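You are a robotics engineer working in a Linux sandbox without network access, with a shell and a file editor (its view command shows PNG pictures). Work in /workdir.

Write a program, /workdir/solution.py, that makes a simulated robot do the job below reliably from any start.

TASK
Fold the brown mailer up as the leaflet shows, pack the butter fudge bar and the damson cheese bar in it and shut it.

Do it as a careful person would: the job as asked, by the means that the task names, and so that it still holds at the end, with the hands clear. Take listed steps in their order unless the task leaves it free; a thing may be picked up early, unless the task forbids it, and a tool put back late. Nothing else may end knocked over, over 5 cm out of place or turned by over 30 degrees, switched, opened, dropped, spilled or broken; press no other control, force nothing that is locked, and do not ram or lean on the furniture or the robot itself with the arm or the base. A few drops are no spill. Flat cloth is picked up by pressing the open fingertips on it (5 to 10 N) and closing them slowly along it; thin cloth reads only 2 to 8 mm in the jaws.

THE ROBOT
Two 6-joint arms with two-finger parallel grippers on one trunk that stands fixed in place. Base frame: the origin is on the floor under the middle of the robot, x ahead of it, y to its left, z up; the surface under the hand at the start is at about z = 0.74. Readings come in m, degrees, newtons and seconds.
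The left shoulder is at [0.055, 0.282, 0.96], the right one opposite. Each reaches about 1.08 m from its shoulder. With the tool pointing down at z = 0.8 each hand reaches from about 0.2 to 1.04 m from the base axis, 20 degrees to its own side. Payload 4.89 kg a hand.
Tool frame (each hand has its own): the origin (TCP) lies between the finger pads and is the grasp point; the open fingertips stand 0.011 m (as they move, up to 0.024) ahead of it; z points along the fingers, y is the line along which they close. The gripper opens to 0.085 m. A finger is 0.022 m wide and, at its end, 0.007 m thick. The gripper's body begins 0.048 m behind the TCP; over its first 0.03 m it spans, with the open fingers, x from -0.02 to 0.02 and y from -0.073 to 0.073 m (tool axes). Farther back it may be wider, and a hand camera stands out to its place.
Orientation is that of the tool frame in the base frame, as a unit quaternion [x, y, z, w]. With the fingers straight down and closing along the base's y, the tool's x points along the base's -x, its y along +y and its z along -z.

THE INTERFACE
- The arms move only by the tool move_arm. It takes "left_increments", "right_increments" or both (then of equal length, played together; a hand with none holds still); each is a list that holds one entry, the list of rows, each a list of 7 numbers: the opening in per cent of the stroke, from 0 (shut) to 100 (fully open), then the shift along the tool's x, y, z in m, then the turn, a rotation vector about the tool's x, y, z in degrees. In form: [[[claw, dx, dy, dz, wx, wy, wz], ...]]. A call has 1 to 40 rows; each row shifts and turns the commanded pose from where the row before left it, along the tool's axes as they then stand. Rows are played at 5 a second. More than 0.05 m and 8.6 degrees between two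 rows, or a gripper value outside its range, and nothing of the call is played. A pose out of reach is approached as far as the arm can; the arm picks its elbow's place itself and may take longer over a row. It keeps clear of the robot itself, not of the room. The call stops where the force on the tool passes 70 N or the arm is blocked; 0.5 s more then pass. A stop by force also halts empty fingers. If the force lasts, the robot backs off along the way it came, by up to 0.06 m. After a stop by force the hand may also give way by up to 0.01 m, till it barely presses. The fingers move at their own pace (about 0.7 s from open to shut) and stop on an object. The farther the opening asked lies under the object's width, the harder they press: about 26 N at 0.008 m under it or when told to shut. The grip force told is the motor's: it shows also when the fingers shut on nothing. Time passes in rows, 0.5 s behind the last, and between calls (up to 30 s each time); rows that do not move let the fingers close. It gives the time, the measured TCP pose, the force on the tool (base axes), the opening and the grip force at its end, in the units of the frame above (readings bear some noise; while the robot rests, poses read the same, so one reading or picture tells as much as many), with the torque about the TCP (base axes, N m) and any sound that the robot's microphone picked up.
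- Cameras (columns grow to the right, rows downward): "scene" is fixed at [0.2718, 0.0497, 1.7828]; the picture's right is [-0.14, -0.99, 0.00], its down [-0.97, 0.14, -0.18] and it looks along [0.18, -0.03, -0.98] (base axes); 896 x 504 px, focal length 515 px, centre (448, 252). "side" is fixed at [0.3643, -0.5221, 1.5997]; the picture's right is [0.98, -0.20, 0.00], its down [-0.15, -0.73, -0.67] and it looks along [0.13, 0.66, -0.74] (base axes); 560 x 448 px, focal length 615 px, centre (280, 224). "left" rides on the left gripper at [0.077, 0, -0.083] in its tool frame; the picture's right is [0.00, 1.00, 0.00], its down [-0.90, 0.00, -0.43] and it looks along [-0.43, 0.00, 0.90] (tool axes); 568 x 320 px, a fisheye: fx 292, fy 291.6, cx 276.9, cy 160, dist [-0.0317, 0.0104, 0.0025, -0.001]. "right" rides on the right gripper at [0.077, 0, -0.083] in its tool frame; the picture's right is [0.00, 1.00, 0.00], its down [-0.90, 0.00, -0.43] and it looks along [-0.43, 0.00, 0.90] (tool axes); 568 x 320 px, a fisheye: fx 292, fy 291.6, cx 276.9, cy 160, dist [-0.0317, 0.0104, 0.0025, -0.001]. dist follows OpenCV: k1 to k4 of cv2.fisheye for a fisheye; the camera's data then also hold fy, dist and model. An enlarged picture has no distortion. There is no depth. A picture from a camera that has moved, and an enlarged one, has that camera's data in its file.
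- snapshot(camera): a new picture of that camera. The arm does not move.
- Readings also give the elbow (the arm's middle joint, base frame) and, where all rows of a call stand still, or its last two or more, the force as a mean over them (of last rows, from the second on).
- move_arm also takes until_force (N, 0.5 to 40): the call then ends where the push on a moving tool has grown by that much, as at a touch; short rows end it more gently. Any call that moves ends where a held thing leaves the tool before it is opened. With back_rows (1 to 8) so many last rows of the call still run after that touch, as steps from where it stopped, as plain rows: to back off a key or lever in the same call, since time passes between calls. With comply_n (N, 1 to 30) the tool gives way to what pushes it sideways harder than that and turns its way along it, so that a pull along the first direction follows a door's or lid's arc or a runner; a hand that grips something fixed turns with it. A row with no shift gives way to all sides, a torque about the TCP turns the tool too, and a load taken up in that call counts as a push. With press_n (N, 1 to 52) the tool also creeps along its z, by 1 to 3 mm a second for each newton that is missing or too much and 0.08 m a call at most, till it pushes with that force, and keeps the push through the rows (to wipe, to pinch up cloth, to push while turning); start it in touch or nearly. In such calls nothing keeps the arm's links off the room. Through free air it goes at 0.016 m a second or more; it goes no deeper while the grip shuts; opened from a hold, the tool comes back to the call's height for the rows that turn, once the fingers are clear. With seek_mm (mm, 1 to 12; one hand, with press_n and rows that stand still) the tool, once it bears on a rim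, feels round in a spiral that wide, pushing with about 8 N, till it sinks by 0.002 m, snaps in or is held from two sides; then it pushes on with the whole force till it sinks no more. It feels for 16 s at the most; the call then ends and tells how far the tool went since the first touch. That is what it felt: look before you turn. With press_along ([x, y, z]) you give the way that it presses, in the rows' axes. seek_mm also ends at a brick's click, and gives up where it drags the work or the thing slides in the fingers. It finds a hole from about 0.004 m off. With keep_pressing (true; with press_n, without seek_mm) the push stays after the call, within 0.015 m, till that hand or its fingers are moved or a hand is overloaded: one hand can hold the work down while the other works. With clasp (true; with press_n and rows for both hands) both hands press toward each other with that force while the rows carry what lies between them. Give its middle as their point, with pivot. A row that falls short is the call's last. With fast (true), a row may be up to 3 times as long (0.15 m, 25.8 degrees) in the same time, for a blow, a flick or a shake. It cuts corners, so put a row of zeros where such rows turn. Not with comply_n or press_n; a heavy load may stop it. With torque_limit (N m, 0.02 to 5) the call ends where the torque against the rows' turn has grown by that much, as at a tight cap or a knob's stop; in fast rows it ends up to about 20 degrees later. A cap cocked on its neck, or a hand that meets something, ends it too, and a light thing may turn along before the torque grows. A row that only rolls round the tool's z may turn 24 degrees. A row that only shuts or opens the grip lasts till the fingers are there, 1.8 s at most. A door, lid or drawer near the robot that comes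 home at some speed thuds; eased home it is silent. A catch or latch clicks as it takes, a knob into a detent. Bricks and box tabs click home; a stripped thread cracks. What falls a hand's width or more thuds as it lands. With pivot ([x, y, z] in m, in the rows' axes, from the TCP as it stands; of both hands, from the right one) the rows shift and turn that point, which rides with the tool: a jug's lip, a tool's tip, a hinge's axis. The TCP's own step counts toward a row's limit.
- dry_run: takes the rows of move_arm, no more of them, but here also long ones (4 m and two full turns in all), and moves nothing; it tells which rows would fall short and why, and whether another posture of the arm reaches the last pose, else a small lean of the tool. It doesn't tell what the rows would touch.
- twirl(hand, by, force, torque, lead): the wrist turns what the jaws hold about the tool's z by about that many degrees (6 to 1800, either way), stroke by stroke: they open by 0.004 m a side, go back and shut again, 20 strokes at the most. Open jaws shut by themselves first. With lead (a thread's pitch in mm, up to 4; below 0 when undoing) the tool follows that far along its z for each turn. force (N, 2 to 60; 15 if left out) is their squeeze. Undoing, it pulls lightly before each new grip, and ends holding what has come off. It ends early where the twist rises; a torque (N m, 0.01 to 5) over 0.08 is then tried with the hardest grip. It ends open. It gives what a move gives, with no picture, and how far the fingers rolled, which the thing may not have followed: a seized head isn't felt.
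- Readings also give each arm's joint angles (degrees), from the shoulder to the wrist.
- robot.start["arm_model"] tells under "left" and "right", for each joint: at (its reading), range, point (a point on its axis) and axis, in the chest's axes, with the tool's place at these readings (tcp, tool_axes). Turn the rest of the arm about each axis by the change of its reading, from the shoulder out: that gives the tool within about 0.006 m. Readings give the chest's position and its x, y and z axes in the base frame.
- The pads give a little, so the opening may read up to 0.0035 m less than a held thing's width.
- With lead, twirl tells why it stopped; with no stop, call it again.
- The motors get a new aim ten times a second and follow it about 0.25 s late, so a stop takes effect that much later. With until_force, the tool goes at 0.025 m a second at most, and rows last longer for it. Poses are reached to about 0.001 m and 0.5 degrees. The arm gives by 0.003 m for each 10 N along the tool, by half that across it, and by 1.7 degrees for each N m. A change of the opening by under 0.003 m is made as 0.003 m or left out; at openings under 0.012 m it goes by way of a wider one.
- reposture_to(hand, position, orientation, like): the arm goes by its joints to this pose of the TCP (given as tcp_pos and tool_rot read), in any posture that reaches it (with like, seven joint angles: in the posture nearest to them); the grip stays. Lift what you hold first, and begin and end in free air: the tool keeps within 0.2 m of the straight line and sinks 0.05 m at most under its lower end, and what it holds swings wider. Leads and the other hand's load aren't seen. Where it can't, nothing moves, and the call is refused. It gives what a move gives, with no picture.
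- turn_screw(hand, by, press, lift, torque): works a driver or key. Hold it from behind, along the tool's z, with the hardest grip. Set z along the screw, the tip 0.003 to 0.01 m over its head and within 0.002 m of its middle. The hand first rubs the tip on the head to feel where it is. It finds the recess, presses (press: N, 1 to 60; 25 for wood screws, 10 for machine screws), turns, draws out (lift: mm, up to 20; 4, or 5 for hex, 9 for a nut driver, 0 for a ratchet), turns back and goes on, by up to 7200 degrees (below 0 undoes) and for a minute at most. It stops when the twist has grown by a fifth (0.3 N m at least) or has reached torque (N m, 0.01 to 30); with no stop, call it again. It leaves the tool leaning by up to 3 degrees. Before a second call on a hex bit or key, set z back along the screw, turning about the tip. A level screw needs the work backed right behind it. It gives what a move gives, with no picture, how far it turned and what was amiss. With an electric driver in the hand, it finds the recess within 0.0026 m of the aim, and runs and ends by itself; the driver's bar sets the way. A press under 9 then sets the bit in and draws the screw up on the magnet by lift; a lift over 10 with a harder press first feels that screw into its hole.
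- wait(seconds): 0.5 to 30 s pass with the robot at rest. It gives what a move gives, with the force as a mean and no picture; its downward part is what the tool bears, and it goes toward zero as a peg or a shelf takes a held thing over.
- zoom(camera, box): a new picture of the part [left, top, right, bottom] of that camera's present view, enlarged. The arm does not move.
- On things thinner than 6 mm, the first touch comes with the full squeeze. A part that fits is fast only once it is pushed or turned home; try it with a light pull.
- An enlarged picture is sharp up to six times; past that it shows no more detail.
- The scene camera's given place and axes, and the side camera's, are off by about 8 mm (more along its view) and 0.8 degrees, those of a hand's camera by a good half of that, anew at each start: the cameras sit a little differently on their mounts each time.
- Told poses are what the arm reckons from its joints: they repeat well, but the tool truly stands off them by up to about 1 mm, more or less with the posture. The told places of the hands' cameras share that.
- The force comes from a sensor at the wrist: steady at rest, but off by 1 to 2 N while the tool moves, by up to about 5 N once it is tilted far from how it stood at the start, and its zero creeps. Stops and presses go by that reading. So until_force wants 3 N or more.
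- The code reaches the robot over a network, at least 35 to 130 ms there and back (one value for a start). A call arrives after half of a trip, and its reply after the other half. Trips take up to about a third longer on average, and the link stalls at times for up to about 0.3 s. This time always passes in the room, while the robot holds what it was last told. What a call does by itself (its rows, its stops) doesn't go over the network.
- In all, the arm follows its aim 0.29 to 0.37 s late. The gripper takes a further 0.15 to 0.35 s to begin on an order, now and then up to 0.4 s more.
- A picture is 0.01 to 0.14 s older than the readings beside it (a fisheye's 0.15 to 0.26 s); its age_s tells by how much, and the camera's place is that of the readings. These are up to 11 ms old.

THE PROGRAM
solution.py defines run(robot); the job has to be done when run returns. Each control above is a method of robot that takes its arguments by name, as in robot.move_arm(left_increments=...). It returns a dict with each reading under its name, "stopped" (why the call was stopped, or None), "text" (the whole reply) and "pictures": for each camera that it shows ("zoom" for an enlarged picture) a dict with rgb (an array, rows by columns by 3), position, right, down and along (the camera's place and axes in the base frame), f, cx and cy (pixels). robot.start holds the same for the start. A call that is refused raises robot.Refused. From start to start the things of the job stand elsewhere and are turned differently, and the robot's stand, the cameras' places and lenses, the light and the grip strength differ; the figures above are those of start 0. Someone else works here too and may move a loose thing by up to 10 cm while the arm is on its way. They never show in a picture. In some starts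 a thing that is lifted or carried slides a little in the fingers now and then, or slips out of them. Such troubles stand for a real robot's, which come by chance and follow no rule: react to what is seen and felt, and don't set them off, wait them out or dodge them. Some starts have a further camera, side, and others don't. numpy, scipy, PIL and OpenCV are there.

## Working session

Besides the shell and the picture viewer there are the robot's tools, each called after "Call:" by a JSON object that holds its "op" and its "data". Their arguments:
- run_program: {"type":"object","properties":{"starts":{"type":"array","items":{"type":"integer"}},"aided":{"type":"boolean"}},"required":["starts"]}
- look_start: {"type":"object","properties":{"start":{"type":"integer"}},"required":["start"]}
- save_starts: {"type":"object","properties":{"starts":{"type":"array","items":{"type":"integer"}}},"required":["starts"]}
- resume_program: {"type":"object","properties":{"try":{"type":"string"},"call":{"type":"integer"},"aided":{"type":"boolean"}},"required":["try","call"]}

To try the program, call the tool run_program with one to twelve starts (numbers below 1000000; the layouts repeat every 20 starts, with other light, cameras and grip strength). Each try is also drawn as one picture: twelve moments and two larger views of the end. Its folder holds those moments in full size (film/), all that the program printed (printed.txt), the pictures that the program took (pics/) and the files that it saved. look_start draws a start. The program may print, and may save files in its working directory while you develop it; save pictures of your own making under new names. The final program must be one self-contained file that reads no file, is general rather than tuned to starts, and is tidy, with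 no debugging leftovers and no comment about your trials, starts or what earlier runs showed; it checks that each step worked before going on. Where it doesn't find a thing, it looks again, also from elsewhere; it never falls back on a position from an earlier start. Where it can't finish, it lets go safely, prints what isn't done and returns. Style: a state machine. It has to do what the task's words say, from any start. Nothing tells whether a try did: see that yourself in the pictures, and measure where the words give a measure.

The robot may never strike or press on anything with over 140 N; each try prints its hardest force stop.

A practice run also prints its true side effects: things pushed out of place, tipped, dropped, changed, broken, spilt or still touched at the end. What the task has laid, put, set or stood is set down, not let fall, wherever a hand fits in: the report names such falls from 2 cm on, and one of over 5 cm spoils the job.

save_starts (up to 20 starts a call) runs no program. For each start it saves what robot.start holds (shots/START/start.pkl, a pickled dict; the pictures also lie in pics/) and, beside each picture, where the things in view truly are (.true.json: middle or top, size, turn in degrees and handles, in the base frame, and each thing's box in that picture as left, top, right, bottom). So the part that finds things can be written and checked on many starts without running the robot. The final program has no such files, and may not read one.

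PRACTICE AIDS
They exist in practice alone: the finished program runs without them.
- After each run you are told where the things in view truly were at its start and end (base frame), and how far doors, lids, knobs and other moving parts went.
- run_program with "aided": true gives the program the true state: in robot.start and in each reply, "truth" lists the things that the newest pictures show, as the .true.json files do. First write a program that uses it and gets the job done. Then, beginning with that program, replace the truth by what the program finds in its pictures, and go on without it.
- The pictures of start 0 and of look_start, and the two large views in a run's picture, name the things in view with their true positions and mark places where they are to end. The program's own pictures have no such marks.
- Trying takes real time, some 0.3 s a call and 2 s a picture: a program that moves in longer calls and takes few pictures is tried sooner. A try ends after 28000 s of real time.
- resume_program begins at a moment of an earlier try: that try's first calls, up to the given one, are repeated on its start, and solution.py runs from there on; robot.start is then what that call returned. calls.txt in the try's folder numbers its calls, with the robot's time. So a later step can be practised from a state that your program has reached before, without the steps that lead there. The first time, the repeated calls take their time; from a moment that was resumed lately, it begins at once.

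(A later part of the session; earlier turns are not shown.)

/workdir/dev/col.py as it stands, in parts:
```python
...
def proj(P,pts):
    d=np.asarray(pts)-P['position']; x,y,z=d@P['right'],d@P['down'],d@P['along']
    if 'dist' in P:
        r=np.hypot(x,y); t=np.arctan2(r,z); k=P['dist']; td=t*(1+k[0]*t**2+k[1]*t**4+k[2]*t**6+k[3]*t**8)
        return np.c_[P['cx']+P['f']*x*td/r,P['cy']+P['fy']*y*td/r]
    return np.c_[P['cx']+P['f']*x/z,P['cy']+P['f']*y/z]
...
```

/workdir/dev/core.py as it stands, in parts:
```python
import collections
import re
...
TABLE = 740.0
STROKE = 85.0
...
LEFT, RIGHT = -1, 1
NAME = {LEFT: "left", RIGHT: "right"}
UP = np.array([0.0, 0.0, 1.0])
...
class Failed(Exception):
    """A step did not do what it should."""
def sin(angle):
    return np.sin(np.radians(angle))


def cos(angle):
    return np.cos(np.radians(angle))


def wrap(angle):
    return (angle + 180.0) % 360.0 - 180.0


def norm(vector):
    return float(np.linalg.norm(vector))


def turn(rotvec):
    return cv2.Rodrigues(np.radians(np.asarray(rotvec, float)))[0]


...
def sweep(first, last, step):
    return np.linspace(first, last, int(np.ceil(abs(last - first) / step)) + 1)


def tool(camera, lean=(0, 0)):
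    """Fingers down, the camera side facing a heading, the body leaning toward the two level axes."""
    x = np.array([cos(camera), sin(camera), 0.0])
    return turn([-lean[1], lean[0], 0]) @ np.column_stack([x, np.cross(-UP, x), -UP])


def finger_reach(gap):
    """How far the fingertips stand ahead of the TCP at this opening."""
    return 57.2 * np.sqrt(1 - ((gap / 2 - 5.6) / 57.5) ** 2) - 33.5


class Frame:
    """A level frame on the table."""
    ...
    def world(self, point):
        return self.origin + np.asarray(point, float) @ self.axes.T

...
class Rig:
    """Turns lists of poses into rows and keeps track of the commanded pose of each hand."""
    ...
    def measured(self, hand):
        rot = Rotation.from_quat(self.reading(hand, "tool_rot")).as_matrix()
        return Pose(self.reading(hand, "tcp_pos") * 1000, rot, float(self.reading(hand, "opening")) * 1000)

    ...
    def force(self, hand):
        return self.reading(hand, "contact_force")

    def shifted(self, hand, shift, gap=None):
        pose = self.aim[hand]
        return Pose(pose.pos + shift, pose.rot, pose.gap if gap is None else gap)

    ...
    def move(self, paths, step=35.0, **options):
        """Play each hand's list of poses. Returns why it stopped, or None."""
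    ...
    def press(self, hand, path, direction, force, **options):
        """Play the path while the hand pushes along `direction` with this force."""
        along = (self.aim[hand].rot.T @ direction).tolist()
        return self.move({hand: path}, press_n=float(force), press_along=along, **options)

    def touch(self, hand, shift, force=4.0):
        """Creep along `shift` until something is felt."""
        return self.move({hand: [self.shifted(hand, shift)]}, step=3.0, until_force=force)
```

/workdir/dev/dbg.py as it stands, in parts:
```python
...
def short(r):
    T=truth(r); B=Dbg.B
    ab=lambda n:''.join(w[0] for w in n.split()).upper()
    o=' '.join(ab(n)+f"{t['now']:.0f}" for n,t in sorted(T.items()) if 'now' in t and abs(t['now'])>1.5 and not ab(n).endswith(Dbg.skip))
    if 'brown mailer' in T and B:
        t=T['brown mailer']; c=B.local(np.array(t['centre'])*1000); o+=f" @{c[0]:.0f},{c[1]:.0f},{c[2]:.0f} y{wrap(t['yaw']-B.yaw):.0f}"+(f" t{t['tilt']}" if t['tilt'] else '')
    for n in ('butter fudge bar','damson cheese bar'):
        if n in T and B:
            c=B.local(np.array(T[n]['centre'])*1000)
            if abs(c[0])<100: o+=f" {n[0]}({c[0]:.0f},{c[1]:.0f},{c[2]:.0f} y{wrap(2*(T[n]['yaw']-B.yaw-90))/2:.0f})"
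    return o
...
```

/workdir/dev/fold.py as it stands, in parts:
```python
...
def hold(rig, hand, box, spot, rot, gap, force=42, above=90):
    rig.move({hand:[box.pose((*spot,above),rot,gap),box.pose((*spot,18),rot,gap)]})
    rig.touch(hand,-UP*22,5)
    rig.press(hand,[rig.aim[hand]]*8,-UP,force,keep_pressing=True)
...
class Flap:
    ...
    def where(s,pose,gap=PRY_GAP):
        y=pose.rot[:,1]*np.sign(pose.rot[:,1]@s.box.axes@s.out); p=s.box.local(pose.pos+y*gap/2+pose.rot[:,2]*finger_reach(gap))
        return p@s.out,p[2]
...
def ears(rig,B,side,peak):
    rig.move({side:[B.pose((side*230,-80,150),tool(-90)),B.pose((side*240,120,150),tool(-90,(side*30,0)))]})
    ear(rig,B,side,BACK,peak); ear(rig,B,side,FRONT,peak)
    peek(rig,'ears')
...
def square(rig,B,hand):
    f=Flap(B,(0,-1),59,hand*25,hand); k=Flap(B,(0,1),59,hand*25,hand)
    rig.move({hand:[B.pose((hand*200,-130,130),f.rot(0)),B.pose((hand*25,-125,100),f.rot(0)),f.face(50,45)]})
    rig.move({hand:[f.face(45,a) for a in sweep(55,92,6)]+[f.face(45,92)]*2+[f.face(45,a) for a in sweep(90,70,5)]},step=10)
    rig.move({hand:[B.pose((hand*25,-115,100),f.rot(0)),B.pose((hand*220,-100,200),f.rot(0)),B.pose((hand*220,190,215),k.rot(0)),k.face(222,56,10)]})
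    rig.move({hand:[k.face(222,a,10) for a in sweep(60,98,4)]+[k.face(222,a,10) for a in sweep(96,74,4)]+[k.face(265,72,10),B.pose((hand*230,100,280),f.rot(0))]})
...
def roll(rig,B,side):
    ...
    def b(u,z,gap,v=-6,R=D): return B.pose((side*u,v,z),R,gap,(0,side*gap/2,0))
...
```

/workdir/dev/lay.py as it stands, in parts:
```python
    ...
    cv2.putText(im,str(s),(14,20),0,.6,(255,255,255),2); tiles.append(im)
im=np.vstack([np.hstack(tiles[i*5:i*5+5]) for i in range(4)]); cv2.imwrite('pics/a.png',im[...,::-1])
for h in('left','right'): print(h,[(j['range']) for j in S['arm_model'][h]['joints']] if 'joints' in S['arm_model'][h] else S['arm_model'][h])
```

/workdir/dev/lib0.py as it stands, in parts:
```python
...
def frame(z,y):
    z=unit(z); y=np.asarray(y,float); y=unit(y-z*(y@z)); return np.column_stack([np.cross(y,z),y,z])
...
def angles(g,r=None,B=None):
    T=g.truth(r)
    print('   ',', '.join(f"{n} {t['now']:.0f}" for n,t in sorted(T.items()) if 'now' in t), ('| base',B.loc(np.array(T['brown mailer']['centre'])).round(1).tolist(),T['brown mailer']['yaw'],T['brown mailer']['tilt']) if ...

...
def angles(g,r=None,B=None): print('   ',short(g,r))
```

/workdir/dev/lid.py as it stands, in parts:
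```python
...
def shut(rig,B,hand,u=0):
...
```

```bash
cd /workdir
cat > dev/see.py <<'E'


# ---------------------------------------------------------------- the things of the job

Panel = collections.namedtuple("Panel", "parent out hinge outline")
FRONT, BACK = -1, 1


class Shape:
    """Flat panels on hinges, kept as points along their rims.

    A panel turns up about the line that lies `hinge` from the origin in the direction `out`.
    """

    def __init__(self, panels, thickness, colour):
        self.panels, self.thickness, self.colour = panels, thickness, colour
        rim, along, owner = [], [], []
        for index, panel in enumerate(panels.values()):
            corners = np.array([(u, v, thickness / 2) for u, v in panel.outline])
            for first, second in zip(corners, np.roll(corners, -1, axis=0)):
                length = norm(second - first)
                for share in np.linspace(0, 1, int(length / 4) + 1, endpoint=False):
                    rim.append(first + share * (second - first))
                    along.append((second - first) / length)
                    owner.append(index)
        self.rim, self.along, self.owner = np.array(rim), np.array(along), np.array(owner)

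    def place(self, frame, angles):
        """The rim points in the room, the rim's direction there and the step from there to the upper face."""
        moves = {None: (frame.axes, frame.origin)}
        for name, panel in self.panels.items():
            rot, shift = moves[panel.parent]
            out = np.array([*panel.out, 0.0])
            pivot = out * panel.hinge + UP * self.thickness / 2
            own = turn(np.array([out[1], -out[0], 0.0]) * angles.get(name, 0.0))
            moves[name] = (rot @ own, shift + rot @ (pivot - own @ pivot))
        rots = np.array([moves[name][0] for name in self.panels])[self.owner]
        shifts = np.array([moves[name][1] for name in self.panels])[self.owner]
        points = np.einsum("nij,nj->ni", rots, self.rim) + shifts
        return points, np.einsum("nij,nj->ni", rots, self.along), rots[:, :, 2] * self.thickness / 2

    def footprint(self, points, size):
        """A picture of the panels, from the pixels of their rim points (one array for each face)."""
        mask = np.zeros(size, np.uint8)
        for index in range(len(self.panels)):
            pixels = np.concatenate([face[self.owner == index] for face in points])
            hull = cv2.convexHull(np.round(np.clip(pixels, -3000, 3000) * 16).astype(np.int32))
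            cv2.fillConvexPoly(mask, hull, 1, shift=4)
        return mask


def mirrored(half):
    return half + [(-u, v) for u, v in reversed(half)]


def mailer_shape():
    """The blank: u runs to the right, v toward the lid, from the middle of the base."""
    panels = {
        "base": Panel(None, (0, 1), 0, mirrored([(93, -59), (93, 59)])),
        "front": Panel("base", (0, -1), 59, mirrored([(90.5, -59), (90.5, -126), (11, -126)])),
        "back": Panel("base", (0, 1), 59, mirrored([(90.5, 59), (90.5, 126)])),
        "lid": Panel("back", (0, 1), 126.2, mirrored([(82.7, 126), (82.7, 241)])),
        "tuck": Panel("lid", (0, 1), 240.8, mirrored([(77.7, 241), (77.7, 280), (75, 291), (66, 300), (55, 303)])),
    }
    ear = [(90, 62.5), (141.5, 62.5), (145, 66), (145, 109), (120, 122.5), (90, 124.5)]
    wing = [(82, 129.5), (91, 131), (101, 135), (112, 142.5), (122, 152), (131, 163.5), (140, 178), (140, 215), (82, 235)]
    for side in NAME:
        for name, parent, hinge, outline in (
                (("ear", side, FRONT), "front", 90, [(u, -v) for u, v in ear]),
                (("ear", side, BACK), "back", 90, ear),
                (("wing", side), "lid", 82, wing),
                (("outer", side), "base", 93.2, [(93, -60.5), (160.3, -60.5), (160.3, 60.5), (93, 60.5)]),
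                (("top", side), ("outer", side), 160.3, [(160.3, -57), (167, -57), (167, 57), (160.3, 57)]),
                (("inner", side), ("top", side), 167.1, [(167, -56.5), (232.5, -53.5), (232.5, 53.5), (167, 56.5)])):
            panels[name] = Panel(parent, (side, 0), hinge, [(side * u, v) for u, v in outline])
    return Shape(panels, 3.0, "card")


def bar_shape(length, width, colour):
    outline = mirrored([(length / 2, -width / 2), (length / 2, width / 2)])
    return Shape({"bar": Panel(None, (0, 1), 0, outline)}, 20.0, colour)


Bar = collections.namedtuple("Bar", "name width shape")
MAILER = mailer_shape()
FUDGE = Bar("butter fudge bar", 48.0, bar_shape(100, 48, "yellow"))
DAMSON = Bar("damson cheese bar", 46.0, bar_shape(85, 46, "purple"))


# ---------------------------------------------------------------- seeing

CELL = 4.0
MAP_CORNER = np.array([100.0, -800.0])
MAP_SIZE = (400, 260)
MAP_CELLS = np.dstack(np.meshgrid(np.arange(MAP_SIZE[1]), np.arange(MAP_SIZE[0]))) * CELL + MAP_CORNER


def cells(points):
    """Column and row in the map of the table; columns run along x, rows along y."""
    return (np.asarray(points)[..., :2] - MAP_CORNER) / CELL


def sample(image, pixels):
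    pixels = np.asarray(pixels, np.float32)
    flat = pixels.reshape(pixels.shape[0], -1, 2)
    values = cv2.remap(image.astype(np.float32), flat[..., 0], flat[..., 1], cv2.INTER_LINEAR, borderValue=0)
    return values.reshape(pixels.shape[:-1])


class View:
    """One picture, sorted by colour. `mount` is its camera's error of place and of axes, shared between pictures."""

    def __init__(self, picture, mount, tint=None):
        self.lens, self.mount = picture, mount
        self.position = np.array(picture["position"], float) * 1000
        self.axes = np.column_stack([picture["right"], picture["down"], picture["along"]])
        rgb = cv2.GaussianBlur(np.asarray(picture["rgb"], np.float32), (0, 0), 0.7) + 4
        self.size = rgb.shape[:2]
        tone = np.log(np.dstack([rgb[..., 0] / rgb[..., 1], rgb[..., 1] / rgb[..., 2], rgb[..., 1]]))
        self.tint = self.table_tint(tone, tint)
        red, yellow, light = np.moveaxis(tone - self.tint, 2, 0)
        self.warmth = rgb[..., 0] - rgb[..., 1] * np.exp(self.tint[0])
        warm = (red > 0.19) & (red < 0.48)
        self.colours = {
            "table": (abs(red) < 0.11) & (abs(yellow) < 0.11) & (light > -1.3),
            "card": warm & (yellow > 0.02) & (yellow < 0.26) & (light > -1.4),
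            "yellow": warm & (yellow > 0.19) & (light > -0.7),
            "purple": (red > 0.35) & (yellow < -0.2),
        }

    @staticmethod
    def table_tint(tone, known):
        """The colour of the green table top in this picture: other colours are told by how they differ from it."""
        tone = tone[::3, ::3].reshape(-1, 3)
        tint = known
        if tint is None:
            green = tone[(tone[:, 1] - tone[:, 0] > 0.2) & (tone[:, 1] > 0.08) & (tone[:, 0] < 0.12) & (tone[:, 2] > 4)]
            tint = np.median(green, axis=0)
        near = tone[np.abs(tone - tint)[:, :2].max(axis=1) < 0.08]
        return np.median(near, axis=0) if len(near) > 0.05 * len(tone) else tint

    def eye(self):
        return self.position + self.axes @ self.mount[:3]

    def project(self, points):
        x, y, z = np.moveaxis((points - self.eye()) @ self.axes @ turn(self.mount[3:]), -1, 0)
        scale = 1 / np.maximum(z, 1.0)
        if self.lens.get("model") == "fisheye":
            radius = np.hypot(x, y) + 1e-9
            angle = np.arctan2(radius, z)
            bend = sum(k * np.minimum(angle, 1.3) ** (2 * n + 2) for n, k in enumerate(self.lens["dist"]))
            scale = angle * (1 + bend) / radius
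        return np.stack([self.lens["cx"] + self.lens["f"] * x * scale,
                         self.lens["cy"] + self.lens.get("fy", self.lens["f"]) * y * scale], axis=-1)

    def from_above(self, colour, height=0.0):
        """Where this colour shows on a map of the level at that height over the table."""
        level = np.dstack([MAP_CELLS, np.full(MAP_SIZE, TABLE + height)])
        return sample(self.colours[colour], self.project(level))

    def misfit(self, shape, frame, angles):
        """How many pixels show the table inside the shape's outline, or its colour outside."""
        points, _, half = shape.place(frame, angles)
        mask = shape.footprint([self.project(points + half), self.project(points - half)], self.size) > 0
        return np.count_nonzero(mask & self.colours["table"]) + np.count_nonzero(~mask & self.colours[shape.colour])

    def edges(self, shape, frame, angles, usable, reach):
        """Match the shape's outline to the nearest step from its colour to the table's.

        Gives the rim points that were matched, their faces, the pixels found and the directions searched.
        """
        points, along, half = shape.place(frame, angles)
        upper, lower = self.project(points + half), self.project(points - half)
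        mask = shape.footprint([upper, lower], self.size)
        across = (self.project(points + along) - self.project(points))[:, ::-1] * (1, -1)
        across /= np.linalg.norm(across, axis=1, keepdims=True) + 1e-9
        index, outward = np.tile(np.arange(len(points)), 2), np.concatenate([across, -across])
        face = np.where(np.sum((upper - lower)[index] * outward, axis=1) > 0, 1.0, -1.0)
        start = np.where(face[:, None] > 0, upper[index], lower[index])
        steps = np.arange(-reach - 2.5, reach + 3, 0.5)
        line = start[:, None] + steps[:, None] * outward[:, None]
        covered = sample(mask, start[:, None] + np.array([2.0, 4.0, 6.0])[:, None] * outward[:, None]).max(axis=1)
        warmth = sample(self.warmth, line)
        over, beyond = warmth[:, 5:-5] - warmth[:, :-10] / 2, warmth[:, 6:-4] - warmth[:, :-10] / 2
        step = ((over >= 0) & (beyond < 0) & (sample(self.colours[shape.colour], line)[:, :-10] > 0.5)
                & (sample(self.colours["table"], line)[:, 10:] > 0.5))
        offsets = np.where(step, steps[5:-5] + 0.5 * over / np.maximum(over - beyond, 1e-6), np.inf)
        offset = offsets[np.arange(len(index)), np.abs(offsets).argmin(axis=1)]
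        keep = np.isfinite(offset) & (covered < 0.5) & usable[index]
        return index[keep], face[keep], start[keep] + offset[keep, None] * outward[keep], outward[keep]


def search(views, shape, angles, yaws, near=None, radius=0.0):
    """Where on the table the shape's outline fits the pictures best, and how well (1 at best)."""
    height = shape.thickness
    own = np.array([view.from_above(shape.colour, height) for view in views])
    table = np.array([view.from_above("table", height) for view in views])
    evidence = ((own - table).sum(axis=0) / np.maximum((own + table).sum(axis=0), 1)).astype(np.float32)
    centre = np.array([500.0, 0.0]) if near is None else near.origin[:2]
    allowed = (np.linalg.norm(MAP_CELLS - centre, axis=2) < radius) if near is not None else np.ones(MAP_SIZE, bool)
    eye, best = views[0].eye(), (-np.inf, None)
    for yaw in yaws:
        points = shape.place(Frame(*centre, yaw), angles)[0]
        scale = (eye[2] - TABLE - shape.thickness / 2) / np.maximum(eye[2] - points[:, 2:], 100)
        spots = (eye[:2] + (points[:, :2] - eye[:2]) * scale - centre) / CELL
        half = int(min(np.abs(spots).max(), 120)) + 5
        inside = shape.footprint([spots + half], (2 * half + 1,) * 2).astype(np.float32)
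        band = cv2.dilate(inside, np.ones((7, 7), np.uint8)) - inside
        score = cv2.filter2D(evidence, -1, 0.7 * inside / inside.sum() - 0.3 * band / band.sum(),
                             borderType=cv2.BORDER_CONSTANT)
        score = np.where(allowed, score, -1)
        row, column = np.unravel_index(score.argmax(), MAP_SIZE)
        if score[row, column] > best[0]:
            best = (float(score[row, column]), Frame(*MAP_CELLS[row, column], yaw))
    return best[1], best[0]


def fit(views, shape, frame, angles, anchors=None, mounts=(), reaches=(14, 7, 3)):
    """Move the frame till the outline of the anchor panels lies on the edges in the pictures.

    `mounts` lists (mount, spread in mm, spread in degrees) for cameras to be corrected along with it.
    Gives the frame, or None where too few edges agree to fix it.
    """
    usable = np.array([anchors is None or name in anchors for name in shape.panels])[shape.owner]
    values = np.concatenate([frame.origin[:2], [frame.yaw]] + [mount for mount, _, _ in mounts])
    prior = np.concatenate([values[:3], np.zeros(6 * len(mounts))])
    spread = np.concatenate([[50, 50, 20]] + [np.repeat([mm, degrees], 3) for _, mm, degrees in mounts])

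    def unpack(values):
        for number, (mount, _, _) in enumerate(mounts):
            mount[:] = values[3 + 6 * number:9 + 6 * number]
        return Frame(*values[:3], frame.origin[2])

    def gaps(values):
        points, _, half = shape.place(unpack(values), angles)
        return np.concatenate([np.sum((view.project(points[index] + face[:, None] * half[index]) - pixel) * outward, axis=1)
                               for view, (index, face, pixel, outward) in zip(views, matches)])

    def errors(values):
        gap = gaps(values)
        return np.concatenate([0.5 * gap / (1 + (gap * 4 / reach) ** 2) ** 0.35, (values - prior) / spread])

    for reach in reaches:
        matches = [view.edges(shape, unpack(values), angles, usable, reach) for view in views]
        if sum(len(match[0]) for match in matches) < 15:
            return None
        result = optimize.least_squares(errors, values, x_scale=spread, max_nfev=15)
        values = result.x
    doubt = np.sqrt(np.diag(np.linalg.inv(result.jac.T @ result.jac)))
    if doubt[:2].max() > 2.5 or doubt[2] > 2.5 or np.mean(np.abs(gaps(values)) < 1.2) < 0.6:
        return None
    return unpack(values)
E
cat > dev/v1.py <<'E'
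import pickle,json,time,sys
exec(open('dev/core.py').read()+open('dev/see.py').read())
np.set_printoptions(precision=1,suppress=True,linewidth=200)
for s in range(20):
    S=pickle.load(open(f'shots/{s}/start.pkl','rb')); T={t['name']:t for c in('scene','left','right','side') for t in json.load(open(f'shots/{s}/pics/000_{c}.true.json'))['things']}
    t0=time.process_time()
    M={c:np.zeros(6) for c in('scene','left','right')}; V=[View(S['pictures'][c],M[c]) for c in M]
    f,sc=search(V,MAILER,{},np.arange(-180,180,4)); t=T['brown mailer']; t1=time.process_time()
    err=lambda f,t,m=1:np.r_[f.origin[:2]-np.array(t['centre'][:2])*1000,wrap(m*(f.yaw-t['yaw']))/m] if f else None
    g=fit(V,MAILER,f,{},mounts=[(M['scene'],8,.6),(M['left'],3,.35),(M['right'],3,.35)],reaches=(18,12,7,3))
    o=f'{s} {sc:.2f} {err(f,t)} {err(g,t)} {t1-t0:.1f}s {time.process_time()-t1:.1f}s'
    for b in(FUDGE,DAMSON):
        f,sc=search(V,b.shape,{},np.arange(-90,90,6)); g=fit(V,b.shape,f,{}); o+=f' | {sc:.2f} {err(g,T[b.name],2)}'
    print(o)
E
python3 dev/v1.py
```

```text
0 0.86 [-5. -9. -1.] None 0.5s 0.7s | 0.53 [ 0.6 -4.   0.1] | 0.52 [ 1.6 -8.   0.1]
1 0.87 [ 1. -5.  1.] [-2.3 -0.1 -0. ] 0.5s 0.7s | 0.56 [-0.3  0.8 -0.2] | 0.52 None
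2 0.83 [-7. -6. -2.] None 0.5s 0.7s | 0.53 [ 0.6  2.9 -0.3] | 0.51 [ 2.1  0.8 -0.2]
3 0.88 [ 0. -3. -2.] [-1.9 -2.7 -0.9] 0.5s 0.7s | 0.56 None | 0.54 [-4.2 -2.2  0. ]
4 0.90 [0. 4. 1.] [-3.1 -0.9 -0. ] 0.5s 0.7s | 0.53 None | 0.58 [-3.6 -5.3 -0.3]
5 0.89 [ 2.  1. -1.] [4.1 0.3 0.4] 0.5s 0.7s | 0.56 None | 0.52 None
6 0.74 [18.  3.  2.] [-2.1 -0.  -0. ] 0.5s 0.8s | 0.45 [-2.8  0.6 -0.2] | 0.50 [1.1 0.3 0.1]
7 0.87 [-4. -1. -1.] [-0.5 -0.2  0.1] 0.5s 0.7s | 0.53 None | 0.54 [ 1.3 -3.3 -0.6]
8 0.89 [-2.  0.  0.] [-1.9 -1.   0.3] 0.5s 0.7s | 0.57 None | 0.55 [-0.2 -2.4  0.2]
9 0.73 [23. 13. -1.] [-1.8 -4.9 -0.4] 0.5s 0.8s | 0.59 None | 0.51 None
10 0.87 [-6.  0. -1.] [-1.1  1.  -0. ] 0.5s 0.6s | 0.55 None | 0.55 [-0.8  0.1 -0.9]
11 0.80 [17.  4.  1.] [ 0.1 -1.3  0.3] 0.5s 0.8s | 0.48 [-0.8 -0.2 -0.3] | 0.56 [ 1.5 -3.7 -0.5]
12 0.84 [2. 5. 2.] [-1.4  2.   0.4] 0.5s 0.8s | 0.56 None | 0.55 [-0.7  0.9  0.8]
13 0.78 [-21.  -2.  -1.] [1.6 0.5 0.5] 0.5s 0.8s | 0.58 None | 0.53 [ 2.1  0.2 -0.6]
14 0.83 [ 0.  3. -2.] [-4.1  5.2 -0.4] 0.5s 0.8s | 0.56 None | 0.58 [-2.4  4.1 -0.3]
15 0.88 [ 8. -5.  1.] None 0.5s 0.7s | 0.53 [-1.   0.2  0.3] | 0.50 None
16 0.87 [-2.  5. -1.] [ 1.9 -1.4  0.2] 0.5s 0.7s | 0.51 [ 2.3  1.9 -0.3] | 0.51 [ 4.6 -2.   0.1]
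17 0.86 [-2. -2.  1.] [ 0.5 -3.6 -0.6] 0.5s 0.7s | 0.55 None | 0.55 [ 0.6 -6.3 -0.1]
18 0.83 [5. 8. 0.] [-1.7  2.9 -0.3] 0.5s 0.7s | 0.56 None | 0.55 None
19 0.74 [-18.  20.   0.] None 0.5s 0.8s | 0.55 [ 4.1 -1.4  0.2] | 0.50 [ 3.8 -5.3 -0.7]
```

```bash
cd /workdir; cat > dev/vdbg.py <<'E'
def overlay(view,shape,frame,angles,anchors=None,reach=5,k=2):
    im=cv2.resize(np.ascontiguousarray(view.lens['rgb']),None,fx=k,fy=k,interpolation=cv2.INTER_CUBIC)
    pts,_,half=shape.place(frame,angles); P=lambda p:tuple(int(round(x)) for x in np.clip((p+.5)*k-.5,-9999,9999))
    for p in view.project(pts+half): cv2.circle(im,P(p),0,(0,0,255),-1)
    usable=np.array([anchors is None or n in anchors for n in shape.panels])[shape.owner]
    i,f,px,o=view.edges(shape,frame,angles,usable,reach); g=np.sum((view.project(pts[i]+f[:,None]*half[i])-px)*o,1)
    for p,d,e in zip(px,o,g): cv2.line(im,P(p),P(p-d*e*5),(255,0,0) if e<0 else (255,255,0),1)
    return im,g
E
cat > dev/v2.py <<'E'
import pickle,json,time,sys
exec(open('dev/core.py').read()+open('dev/see.py').read().replace("np.mean(np.abs(gaps(values)) < 1.2) < 0.6","False")+open('dev/vdbg.py').read())
np.set_printoptions(precision=1,suppress=True,linewidth=200)
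ims=[]
for s in (0,2,8,14):
    S=pickle.load(open(f'shots/{s}/start.pkl','rb'))
    M={c:np.zeros(6) for c in('scene','left','right')}; V=[View(S['pictures'][c],M[c]) for c in M]
    f,sc=search(V,MAILER,{},np.arange(-180,180,4))
    g=fit(V,MAILER,f,{},mounts=[(M['scene'],8,.6),(M['left'],3,.35),(M['right'],3,.35)],reaches=(18,18,12,12,7,7,3,3))
    print(s,g and g.origin,M)
    if g is None: continue
    for c,v in zip(M,V):
        im,e=overlay(v,MAILER,g,{}); print('  ',c,len(e),np.percentile(e,[5,25,50,75,95]) if len(e) else '')
        if (s,c) in((8,'left'),(14,'right')): ims.append(im[:520,:760] if s==8 else im[:520,376:])
cv2.imwrite('pics/a.png',np.hstack(ims)[...,::-1])
E
python3 dev/v2.py
```

```text
0 None {'scene': array([-1.1,  1.2, -4.7,  0.3, -0.5, -0.2]), 'left': array([ 1.9, -0.7, -4.4,  0.1, -0.2,  0.1]), 'right': array([-2.1,  3.6, -1.1, -0.2,  0.1,  0.3])}
2 None {'scene': array([-1.1,  0.4, -0. ,  0.5, -0.5, -0.9]), 'left': array([ 0.1,  0.5, -1.2,  0.1, -0.4,  0.3]), 'right': array([-0.3,  1.6, -3.2, -0. ,  0.4,  0. ])}
8 [ 660.1 -161.   740. ] {'scene': array([ 0.6,  1.5,  7.9,  0.3,  0.3, -0.5]), 'left': array([ 1.2,  1.9,  0.3,  0.1,  0. , -0.1]), 'right': array([-1. , -0.1, -4.1, -0.1, -0. , -0. ])}
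   scene 383 [-0.4 -0.2 -0.   0.2  0.4]
   left 310 [-0.5 -0.1  0.   0.2  0.5]
   right 384 [-0.7 -0.1  0.1  0.3  0.6]
14 [496.   54.2 740. ] {'scene': array([-7.5, -1.8, -2.9,  0.4, -0.4,  0.3]), 'left': array([-4.1, -3. , 11.2,  0.1,  0.1, -0.1]), 'right': array([ 3.6, -1.9,  1.3, -0.3, -0.1, -0.1])}
   scene 318 [-0.7 -0.1  0.   0.1  0.3]
   left 361 [-0.8 -0.3 -0.1  0.1  0.4]
   right 333 [-0.9 -0.2 -0.   0.2  0.4]
```

View /workdir/pics/a.png

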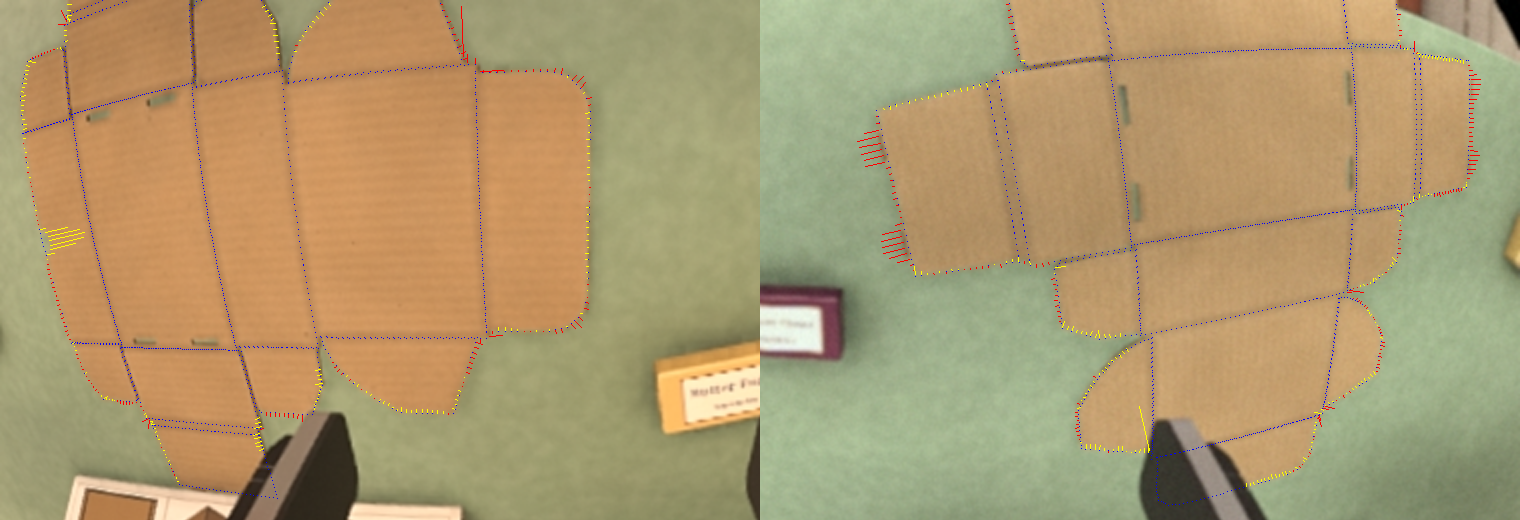

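```bash
cd /workdir; python3 - <<'E'
s=open('dev/see.py').read()
s=s.replace('''    for side in NAME:
        for name, parent''','''    inner = [(167, 56.5), (232.5, 53.5), (232.5, 42.5), (235.5, 41.5), (235.5, 20.5), (232.5, 19.5)]
    inner += [(u, -v) for u, v in reversed(inner)]
    for side in NAME:
        for name, parent''').replace('''167.1, [(167, -56.5), (232.5, -53.5), (232.5, 53.5), (167, 56.5)])):''','''167.1, inner)):''')
s=s.replace('''            "card": warm''','''            "floor": (red > 0.47) & (abs(yellow - 0.02) < 0.13),
            "card": warm''')
s=s.replace('''        return np.count_nonzero(mask & self.colours["table"]) + np.count_nonzero(~mask & self.colours[shape.colour])''','''        ground = self.colours["table"] | self.colours["floor"]
        return np.count_nonzero(mask & ground) + np.count_nonzero(~mask & self.colours[shape.colour])''').replace("show the table inside","show the table or the floor inside")
s=s.replace("    if doubt[:2].max() > 2.5 or doubt[2] > 2.5 or np.mean(np.abs(gaps(values)) < 1.2) < 0.6:","    if doubt.max() > 4 or np.mean(np.abs(gaps(values)) < 1.5) < 0.6:")
s+='''

class Eyes:
    """Takes pictures and keeps what has been learnt about each camera."""

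    def __init__(self, rig):
        self.rig = rig
        self.mounts = {camera: np.zeros(6) for camera in ("scene", "left", "right")}
        self.tints, self.latest = {}, {}

    def view(self, camera, picture):
        view = View(picture, self.mounts[camera], self.tints.get(camera))
        self.tints.setdefault(camera, view.tint)
        return view

    def snap(self, camera):
        """A picture of how things stand since the last move."""
        reply, view = self.latest.get(camera, (None, None))
        if reply is not self.rig.reply:
            view = self.view(camera, self.rig.robot.snapshot(camera=camera)["pictures"][camera])
            self.latest[camera] = (self.rig.reply, view)
        return view

    def calibrate(self, views, frame):
        """Correct the cameras' mounts on the flat blank, seen from several sides."""
        mounts = [(self.mounts["scene"], 8, 0.6), (self.mounts["left"], 4, 0.35), (self.mounts["right"], 4, 0.35)]
        for mount in self.mounts.values():
            mount[:] = 0
        return fit(views, MAILER, frame, {}, mounts=mounts, reaches=(18, 18, 12, 7, 4, 3))


class Table:
    """The table's near edge and the room on its top."""

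    def __init__(self, views, things):
        votes = sum(view.from_above("table") > 0.5 for view in views)
        green = cv2.morphologyEx((votes >= 2).astype(np.uint8), cv2.MORPH_OPEN, np.ones((3, 3), np.uint8))
        labels, count = ndimage.label(green)
        if count == 0:
            raise Failed("the table top is not in view")
        sizes = np.bincount(labels.ravel())
        spots = np.argwhere((labels > 0) & (sizes[labels] > 300))[:, ::-1]
        top = cv2.fillConvexPoly(np.zeros(MAP_SIZE, np.uint8), cv2.convexHull(spots.astype(np.int32)), 1)
        rows = np.flatnonzero(top.any(axis=1) & (np.abs(MAP_CELLS[:, 0, 1]) < 300))
        self.line = np.polyfit(MAP_CELLS[rows, 0, 1], MAP_CELLS[rows, top[rows].argmax(axis=1), 0] - CELL / 2, 1)
        loose = sum(self.cover(shape, frame, 8) for shape, frame in things) > 0
        depth = MAP_CELLS[..., 0] - self.edge(MAP_CELLS[..., 1])
        taken = ((votes == 0) & ~loose & (depth > 150)).astype(np.uint8)
        taken = (cv2.morphologyEx(taken, cv2.MORPH_OPEN, np.ones((9, 9), np.uint8)) > 0) | (MAP_CELLS[..., 0] < TRUNK)
        self.room = ndimage.distance_transform_edt(~taken) * CELL - CELL / 2
        self.inland = ndimage.distance_transform_edt(top) * CELL

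    @staticmethod
    def cover(shape, frame, margin=0.0):
        mask = shape.footprint([cells(shape.place(frame, {})[0])], MAP_SIZE)
        return ndimage.distance_transform_edt(mask == 0) * CELL <= margin

    def edge(self, y):
        return np.polyval(self.line, y)

    def clearance(self, points):
        """The least distance from these points to anything that must not be touched."""
        return float(sample(self.room, cells(np.atleast_2d(points))).min())
'''
s=s.replace("CELL = 4.0\n","CELL = 4.0\nTRUNK = 165.0\n")
open('dev/see.py','w').write(s)
E
cat > dev/job.py <<'E'


# ---------------------------------------------------------------- where the fingers go

FINGER = np.array([(x * a, y * b, z) for x, y, z in ((11, 6.5, 0), (7.5, 13, -6)) for a in (1, -1) for b in (1, -1)])
PRY_GAP = 40.0
WALL_TOP = 70.0
LID_HINGE = np.array([0.0, 60.0, 68.7])
LID_LENGTH = 114.6

# Where one hand presses the mailer down while the other works; u is mirrored for the left hand.
Hold = collections.namedtuple("Hold", "u v z lean gap force")
ON_BACK = Hold(30, 70, 3, 20, STROKE, 48)
ON_LID = Hold(30, 180, 3, 20, STROKE, 42)
ON_SIDE = Hold(190, 0, 3, 25, STROKE, 42)
ON_BASE = Hold(35, -12, 3, 20, 0, 36)
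ON_WALL = Hold(97, -24, WALL_TOP - 1, 22, 50, 36)


def outward(side, lean=0.0):
    """Jaws along v, the camera on the outer side."""
    return tool(90 - 90 * side, (side * lean, 0))


def forward(lean_u=0.0, lean_v=0.0):
    """Jaws along u, the camera toward the robot."""
    return tool(-90, (lean_u, lean_v))


def sideways(side):
    """Jaws along v, the fingers pointing inward nearly level, the camera on top."""
    return tool(90 + 90 * side, (side * 68, 0))


def withdrawn(pose, distance):
    return pose._replace(pos=pose.pos - pose.rot[:, 2] * distance)


def against(box, point, normal, rot):
    """The shut fingertips on a face at `point`."""
    return box.pose(point + normal * np.max(-FINGER @ rot.T @ normal), rot)


def apart(first, second):
    """The most that a spot of the box differs between two frames."""
    return norm(first.origin - second.origin) + 2 * abs(wrap(first.yaw - second.yaw))


class Flap:
    """Poses round a panel with a level hinge; `out` points from the hinge to its free end when it lies flat."""

    def __init__(self, box, out, hinge, along=0.0, hand=RIGHT):
        self.box, self.hinge, self.floor = box, hinge, 0.0
        self.out = np.array([*out, 0.0])
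        self.along = np.array([along * abs(out[1]), along * abs(out[0]), 0.0])
        self.camera = 90 - 90 * hand if out[1] else -90

    def direction(self, angle):
        return self.out * cos(angle) + UP * sin(angle)

    def normal(self, angle):
        return self.direction(angle - 90)

    def point(self, radius, angle):
        return self.along + self.out * self.hinge + UP * (self.floor + 1.5) + radius * self.direction(angle)

    def rot(self, lean):
        return tool(self.camera, self.out[:2] * lean)

    def far_pad(self, point, lean):
        rot = self.rot(lean)
        return self.box.pose(point, rot, PRY_GAP, (0, np.sign(rot[:, 1] @ self.out) * PRY_GAP / 2, 0))

    def pad(self, radius, angle, lean=7.0, above=0.0):
        """The tip of the far pad on the outer face."""
        return self.far_pad(self.point(radius, angle) + 1.5 * self.normal(angle) + UP * above, lean)

    def behind(self, edge, angle, lean, depth):
        """The far pad against the panel's edge, its tip `depth` past it."""
        return self.far_pad(edge + 1.5 * self.normal(angle) - self.out - depth * self.direction(max(angle, 90 - lean)), lean)

    def face(self, radius, angle, lean=0.0):
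        normal = self.normal(angle)
        return against(self.box, self.point(radius, angle) + 1.5 * normal, normal, self.rot(lean))

    def pad_at(self, pose):
        """How far out and how high the tip of the far pad is in this pose."""
        jaws = pose.rot[:, 1] * np.sign(pose.rot[:, 1] @ self.box.axes @ self.out)
        tip = self.box.local(pose.pos + jaws * PRY_GAP / 2 + pose.rot[:, 2] * finger_reach(PRY_GAP))
        return tip @ self.out, tip[2]


# ---------------------------------------------------------------- the job

class Job:
    """What is known of the mailer and the bars, and the steps that work on them."""

    def __init__(self, robot):
        self.rig = Rig(robot)
        self.eyes = Eyes(self.rig)
        self.table = self.box = self.holder = None
        self.bars = {}
        self.angles = {}
        self.springy = set()
        self.attempt = 0

    # Moving and holding

    def go(self, hand, path, step=45.0, **options):
        stop = self.rig.move({hand: path}, step, **options)
        if stop and "until_force" not in options:
            raise Failed(f"the {NAME[hand]} hand was stopped: {stop}")
        return bool(stop)

    def opening(self, hand):
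        return self.rig.measured(hand).gap

    def free_hands(self):
        return [hand for hand in NAME if not self.holder or self.holder[0] != hand]

    def ready(self, hand, v=-10.0):
        """The pose beside the mailer where each step begins and ends, and from which its camera sees it all."""
        if self.angles.get("back", 0) > 20:
            return self.box.pose((hand * 255, v, 215), outward(hand, 22), STROKE)
        return self.box.pose((hand * 225, v + 60, 215), outward(hand, 8), STROKE)

    def stand_by(self, hands, v=-10.0):
        paths = {hand: [self.ready(hand, v)] * 3 for hand in hands}
        if any(norm(path[0].pos - self.rig.aim[hand].pos) > 12 for hand, path in paths.items()):
            self.rig.move(paths, 45.0)

    def take_hold(self, hand, hold):
        spot = self.box.pose((hand * hold.u, hold.v, hold.z), outward(hand, hold.lean), hold.gap)
        self.go(hand, [withdrawn(spot, 105)] * 2 + [withdrawn(spot, 50), spot._replace(pos=spot.pos + UP * 14)], 30.0)
        self.holder = (hand, hold)
        felt = self.rig.touch(hand, -UP * 24, 5)
        if not felt or abs(self.box.local(self.rig.tip(hand))[2] - hold.z) > 9:
            raise Failed("the holding hand missed its place")
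        self.rig.press(hand, [self.rig.aim[hand]] * 8, -UP, hold.force, keep_pressing=True)

    def let_go(self):
        if self.holder:
            hand, self.holder = self.holder[0], None
            pose = self.rig.measured(hand)._replace(gap=self.rig.aim[hand].gap)
            lifted = pose._replace(pos=pose.pos + UP * 8)
            self.go(hand, [lifted, withdrawn(lifted, 100)], 30.0)

    def prepare(self, worker, hold):
        """Have the other hand hold the mailer down, and know where it lies under that hand."""
        if self.holder != (-worker, hold) or self.rig.force(-worker)[2] < 0.6 * hold.force:
            self.let_go()
        for _ in range(3):
            if not self.holder:
                self.locate()
                self.take_hold(-worker, hold)
            before = self.box
            views = self.locate()
            if apart(before, self.box) < (4.5 if hold is ON_WALL else 9):
                return views
            self.let_go()
        raise Failed("the mailer keeps moving")

    def back_off(self):
        """After a step has failed: free the fingers and bring both hands up beside the mailer."""
        for hand in self.free_hands():
            pose = self.rig.measured(hand)
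            pose = pose._replace(gap=STROKE if pose.rot[2, 2] > -0.6 else min(pose.gap + 14, STROKE))
            self.rig.move({hand: [pose] * 6 + [withdrawn(pose, 30), withdrawn(pose, 90)]}, 15.0)
            self.rig.move({hand: [self.rig.shifted(hand, UP * max(TABLE + 250 - self.rig.tip(hand)[2], 0))]})
            if self.box and self.angles:
                self.stand_by([hand])
        self.let_go()

    # Looking

    def anchors(self):
        """The panels that neither spring themselves nor hang on one that does."""
        firm = [None]
        for name, panel in MAILER.panels.items():
            if name not in self.springy and panel.parent in firm:
                firm.append(name)
        return firm

    def locate(self):
        """Find the mailer again with the free hands' cameras. Gives the pictures."""
        hands = self.free_hands()
        for v in (-10, -70, 40, -10):
            self.stand_by(hands, v)
            views = [self.eyes.snap(NAME[hand]) for hand in hands]
            frame = fit(views, MAILER, self.box, self.angles, self.anchors())
            if not frame or apart(frame, self.box) > 8:
                guess = search([self.eyes.snap("scene")] + views, MAILER, self.angles,
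                               self.box.yaw + np.arange(-45, 46, 3), self.box, 150)[0]
                frame = fit(views, MAILER, guess, self.angles, self.anchors(), reaches=(18, 12, 7, 3))
            if frame:
                self.box = frame
                return views
        raise Failed("the mailer is not to be seen")

    def gauge(self, views, name, expected, lowest=0, highest=100):
        """The angle of a panel at which the mailer's outline agrees best with the pictures."""
        def misfit(angle):
            angles = {**self.angles, name: angle}
            return sum(view.misfit(MAILER, self.box, angles) for view in views) + abs(angle - expected)

        rough = min(np.arange(lowest, highest + 1, 6), key=misfit)
        self.angles[name] = float(min(np.arange(max(rough - 5, lowest), rough + 6), key=misfit))
        self.springy.add(name)
        return self.angles[name]

    def find_bar(self, bar, views, near=None, radius=0.0):
        guess, score = search(views, bar.shape, {}, np.arange(-90, 90, 6), near, radius)
        return guess if score > 0.33 else None

    def survey(self):
        """Find the blank, true the cameras on it, and map the table."""
        pictures = self.rig.robot.start.get("pictures", {}) if self.attempt == 0 else {}
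        views = [self.eyes.view(camera, pictures[camera]) if camera in pictures else self.eyes.snap(camera)
                 for camera in self.eyes.mounts]
        yaws = np.arange(-180, 180, 4)
        guess, score = search(views, MAILER, {}, yaws)
        middle = np.clip(guess.world((0, 50, 0))[:2], (440, -80), (600, 80)) if score > 0.4 else (500, 0)
        station = Frame(*middle, -90)
        views = []
        for u, v, z, heading, lean in ((140, -70, 190, -135, 0), (170, -20, 280, -90, 0), (260, 10, 215, 0, 15)):
            self.rig.move({hand: [station.pose((hand * u, v, z), tool(-90 + hand * (heading + 90), (hand * lean, 0)), STROKE)] * 3
                           for hand in NAME}, 45.0)
            views += [self.eyes.snap(NAME[hand]) for hand in NAME]
        views.insert(0, self.eyes.snap("scene"))
        guess, score = search(views, MAILER, {}, yaws)
        self.box = self.eyes.calibrate(views, guess) if score > 0.55 else None
        if not self.box:
            raise Failed("the flat blank is not to be seen")
        for bar in (FUDGE, DAMSON):
            self.bars[bar] = self.find_bar(bar, views) or self.seek_bar(bar)
        self.table = Table(views, [(MAILER, self.box)] + [(bar.shape, frame) for bar, frame in self.bars.items()])

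    def seek_bar(self, bar):
        """Look for a bar all over the table."""
        for x, y in ((480, 400), (620, 420), (420, 250)):
            paths = {hand: [Frame(x, -hand * y, -90).pose((0, 0, 300), forward(), STROKE)] * 3
                     for hand in self.free_hands()}
            self.rig.move(paths, 45.0)
            frame = self.find_bar(bar, [self.eyes.snap("scene")] + [self.eyes.snap(NAME[hand]) for hand in paths])
            if frame:
                return frame
        raise Failed(f"the {bar.name} is not to be seen")

    # Laying the blank out

    def unease(self, frame):
        """How ill a place suits the folding; below 1 it will do."""
        x, y = frame.origin[:2]
        front = frame.world((30, -59, 0))
        inland = front[0] - self.table.edge(front[1])
        faults = (min(max(12 - inland, inland - 50, 0), max(94 - inland, 0)),
                  max(8 - self.table.clearance(MAILER.place(frame, {})[0][::3]), 0),
                  max(27 - self.table.clearance(frame.world((25, 303, 0))), 0))
        return sum(faults) + max(abs(x - 480) / 130, abs(y + 30) / 50, abs(wrap(frame.yaw + 90)) / 8)

    def best_place(self):
        """The place that suits best, also if the blank ends a little nearer or farther."""
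        def worst(frame):
            return max(self.unease(Frame(frame.origin[0] + dx, *frame.origin[1:2], frame.yaw)) for dx in (-4, 4)) \
                + abs(frame.origin[0] - 480) / 300 + abs(frame.origin[1] + 30) / 300

        return min((Frame(x, y, -90) for x in range(330, 570, 4) for y in (-90, -60, -30, 0)), key=worst)

    def route(self, goal):
        """Frames from where the blank lies to the goal that keep it clear of the leaflet and of the robot."""
        def frames(swing, power):
            shares = np.linspace(0, 1, int(max(abs(swing) / 6, norm(goal.origin - self.box.origin) / 10, 3)) + 1)
            return [Frame(*(self.box.origin + (goal.origin - self.box.origin) * share ** power)[:2],
                          self.box.yaw + swing * share) for share in shares]

        def clearance(route):
            return sum(min(self.table.clearance(MAILER.place(frame, {})[0][::3]), 12) - 12 for frame in route[1:])

        swing = wrap(goal.yaw - self.box.yaw)
        swings = [swing] + ([swing - 360 * np.sign(swing)] if abs(swing) > 140 else [])
        return max((frames(swing, power) for swing in swings for power in (1, 0.6, 2, 0.35)), key=clearance)

    def lay_out(self):
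        """Slide the blank to lie square before the robot, with room all round it."""
        for _ in range(6):
            stay = self.unease(self.box) < 1
            goal = self.box if stay else self.best_place()
            route = self.route(goal)
            swept = np.any([Table.cover(MAILER, frame) for frame in route[::2] + [goal]], axis=0)
            local = np.abs(goal.local(np.dstack([MAP_CELLS, np.zeros(MAP_SIZE)])))
            swept |= (local[..., 0] < 250) & (local[..., 1] < 20) | (local[..., 0] < 160) & (local[..., 1] < 145)
            distance = ndimage.distance_transform_edt(~swept) * CELL
            for bar, frame in self.bars.items():
                if distance[Table.cover(bar.shape, frame)].min() < 18:
                    self.put_aside(bar, distance)
            if stay or apart(goal, self.box) < 6:
                return
            self.slide(route)
        raise Failed("the blank does not come to lie square")

    def slide(self, route):
        hand = LEFT if route[0].origin[1] + route[-1].origin[1] > 0 else RIGHT
        heading = 180 - (route[0].yaw + route[-1].yaw) / 2
        path = [frame.pose((0, 15, 3), tool(heading), STROKE) for frame in route]
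        aside = Frame(480, hand * 380, -90).pose((0, 0, 250), forward(), STROKE)
        self.rig.move({hand: [withdrawn(path[0], 170)] * 3, -hand: [aside]}, 45.0)
        seen = fit([self.eyes.snap(NAME[hand])], MAILER, self.box, {})
        if seen and apart(seen, self.box) < 5:
            self.go(hand, [withdrawn(path[0], 14)])
            self.rig.touch(hand, -UP * 22, 4)
            sunk = self.rig.aim[hand].pos[2] - path[0].pos[2]
            self.rig.press(hand, [self.rig.aim[hand]] * 4, -UP, 14)
            self.rig.press(hand, [withdrawn(pose, sunk - 5) for pose in path + path[-1:]], -UP, 14)
            self.go(hand, [withdrawn(self.rig.aim[hand], 15), withdrawn(self.rig.aim[hand], 170)])
            self.box = route[-1]
        self.find_blank()

    def find_blank(self):
        """Find the flat blank again, however it lies."""
        station = Frame(*np.clip(self.box.world((0, 50, 0))[:2], (440, -80), (600, 80)), -90)
        self.rig.move({hand: [station.pose((hand * 225, 0, 215), outward(hand, 8), STROKE)] * 3 for hand in NAME}, 45.0)
        views = [self.eyes.snap(NAME[hand]) for hand in NAME]
        guess, score = search(views, MAILER, {}, np.arange(-180, 180, 4))
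        frame = fit(views, MAILER, guess, {}, reaches=(14, 10, 7, 3)) if score > 0.5 else None
        if not frame:
            raise Failed("the flat blank is not to be seen")
        self.box = frame

    # Handling the bars

    def hand_for(self, bar):
        return LEFT if bar is FUDGE else RIGHT

    def over_bar(self, frame, height, gap):
        return frame.pose((0, 0, height), tool(180, (-15, 0)), gap)

    def aim_at_bar(self, hand, bar, height):
        """Hover over the bar until a picture from there shows it where the hand expects it."""
        for _ in range(5):
            frame = self.bars[bar]
            if abs(wrap(frame.yaw)) > 100:
                frame = Frame(*frame.origin[:2], wrap(frame.yaw + 180))
            self.go(hand, [self.over_bar(frame, height, 80)] * 3)
            view = self.eyes.snap(NAME[hand])
            seen = fit([view], bar.shape, frame, {}, reaches=(24, 12, 6, 3))
            if seen and apart(seen, frame) < 14:
                self.bars[bar] = seen
                return seen
            height = 140
            self.go(hand, [self.over_bar(frame, height, 80)] * 3)
            self.bars[bar] = self.find_bar(bar, [self.eyes.snap(NAME[hand])], frame, 170) or self.seek_bar(bar)
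        raise Failed(f"the {bar.name} is not where it was seen")

    def holds(self, hand, bar):
        return -2.8 < self.opening(hand) - bar.width < 4

    def pick(self, hand, bar):
        self.aim_at_bar(hand, bar, 140)
        frame = self.aim_at_bar(hand, bar, 45)
        self.go(hand, [self.over_bar(frame, 32, 80)])
        if self.go(hand, [self.over_bar(frame, 7, 80)], 5.0, until_force=6):
            raise Failed(f"a finger came down on the {bar.name}")
        self.go(hand, [self.over_bar(frame, 6.5, bar.width - 4.5)] * 8)
        if not self.holds(hand, bar):
            raise Failed(f"the fingers missed the {bar.name}")
        self.go(hand, [self.over_bar(frame, 22, bar.width - 4.5)], 15.0)

    def release(self, hand, bar, depth):
        """Lower the bar till it rests, and open the fingers a little. Tells whether it came to rest."""
        rested = self.rig.touch(hand, -UP * depth, 3)
        self.go(hand, [self.rig.shifted(hand, UP, bar.width + 7)] * 6)
        return rested

    def put_aside(self, bar, distance):
        """Move a bar to the nearest spot that is out of the blank's way."""
        hand, (x, y) = self.hand_for(bar), np.moveaxis(MAP_CELLS, 2, 0)
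        spots = MAP_CELLS[(distance > 85) & (self.table.room > 130) & (self.table.inland > 90)
                          & (x > 330) & (x < 700) & (-hand * y > 150) & (-hand * y < 560)]
        if not len(spots):
            raise Failed(f"there is no room for the {bar.name}")
        self.pick(hand, bar)
        frame = self.bars[bar]
        goal = Frame(*spots[np.linalg.norm(spots - frame.origin[:2], axis=1).argmin()], frame.yaw)
        self.go(hand, [self.over_bar(goal, 18, bar.width - 4.5)], 20.0)
        self.release(hand, bar, 18)
        self.bars[bar] = goal
        self.go(hand, [self.over_bar(goal, 60, bar.width + 7)])
        self.aim_at_bar(hand, bar, 140)

    # Folding

    def pry(self, hand, flap, length, angle, push=14.0, top=42.0):
        """Get a pad behind the edge of a panel. One that lies flat is first lifted by the pad's grip on its edge."""
        rig, inward = self.rig, -self.box.axes @ flap.out
        if angle > 9:
            self.go(hand, [flap.pad(length + 14, 0, 15, 90), flap.pad(length + 14, 0, 15, 5), flap.pad(length + 2, 3, 15)], 25.0)
            return
        self.go(hand, [flap.pad(length + 8, 0, above=height) for height in (90, 30, 7)])
        idle = -rig.force(hand) @ inward
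        on_table = rig.touch(hand, -UP * 11, 3)
        rig.press(hand, [rig.shifted(hand, inward * 6 - UP * 0.8 * bool(on_table))] * 8, inward, push + idle)
        edge, floor = flap.pad_at(rig.measured(hand))
        if abs(edge + 2 - flap.hinge - length) > 6 or floor > 4:
            raise Failed("the pad missed the card's edge")
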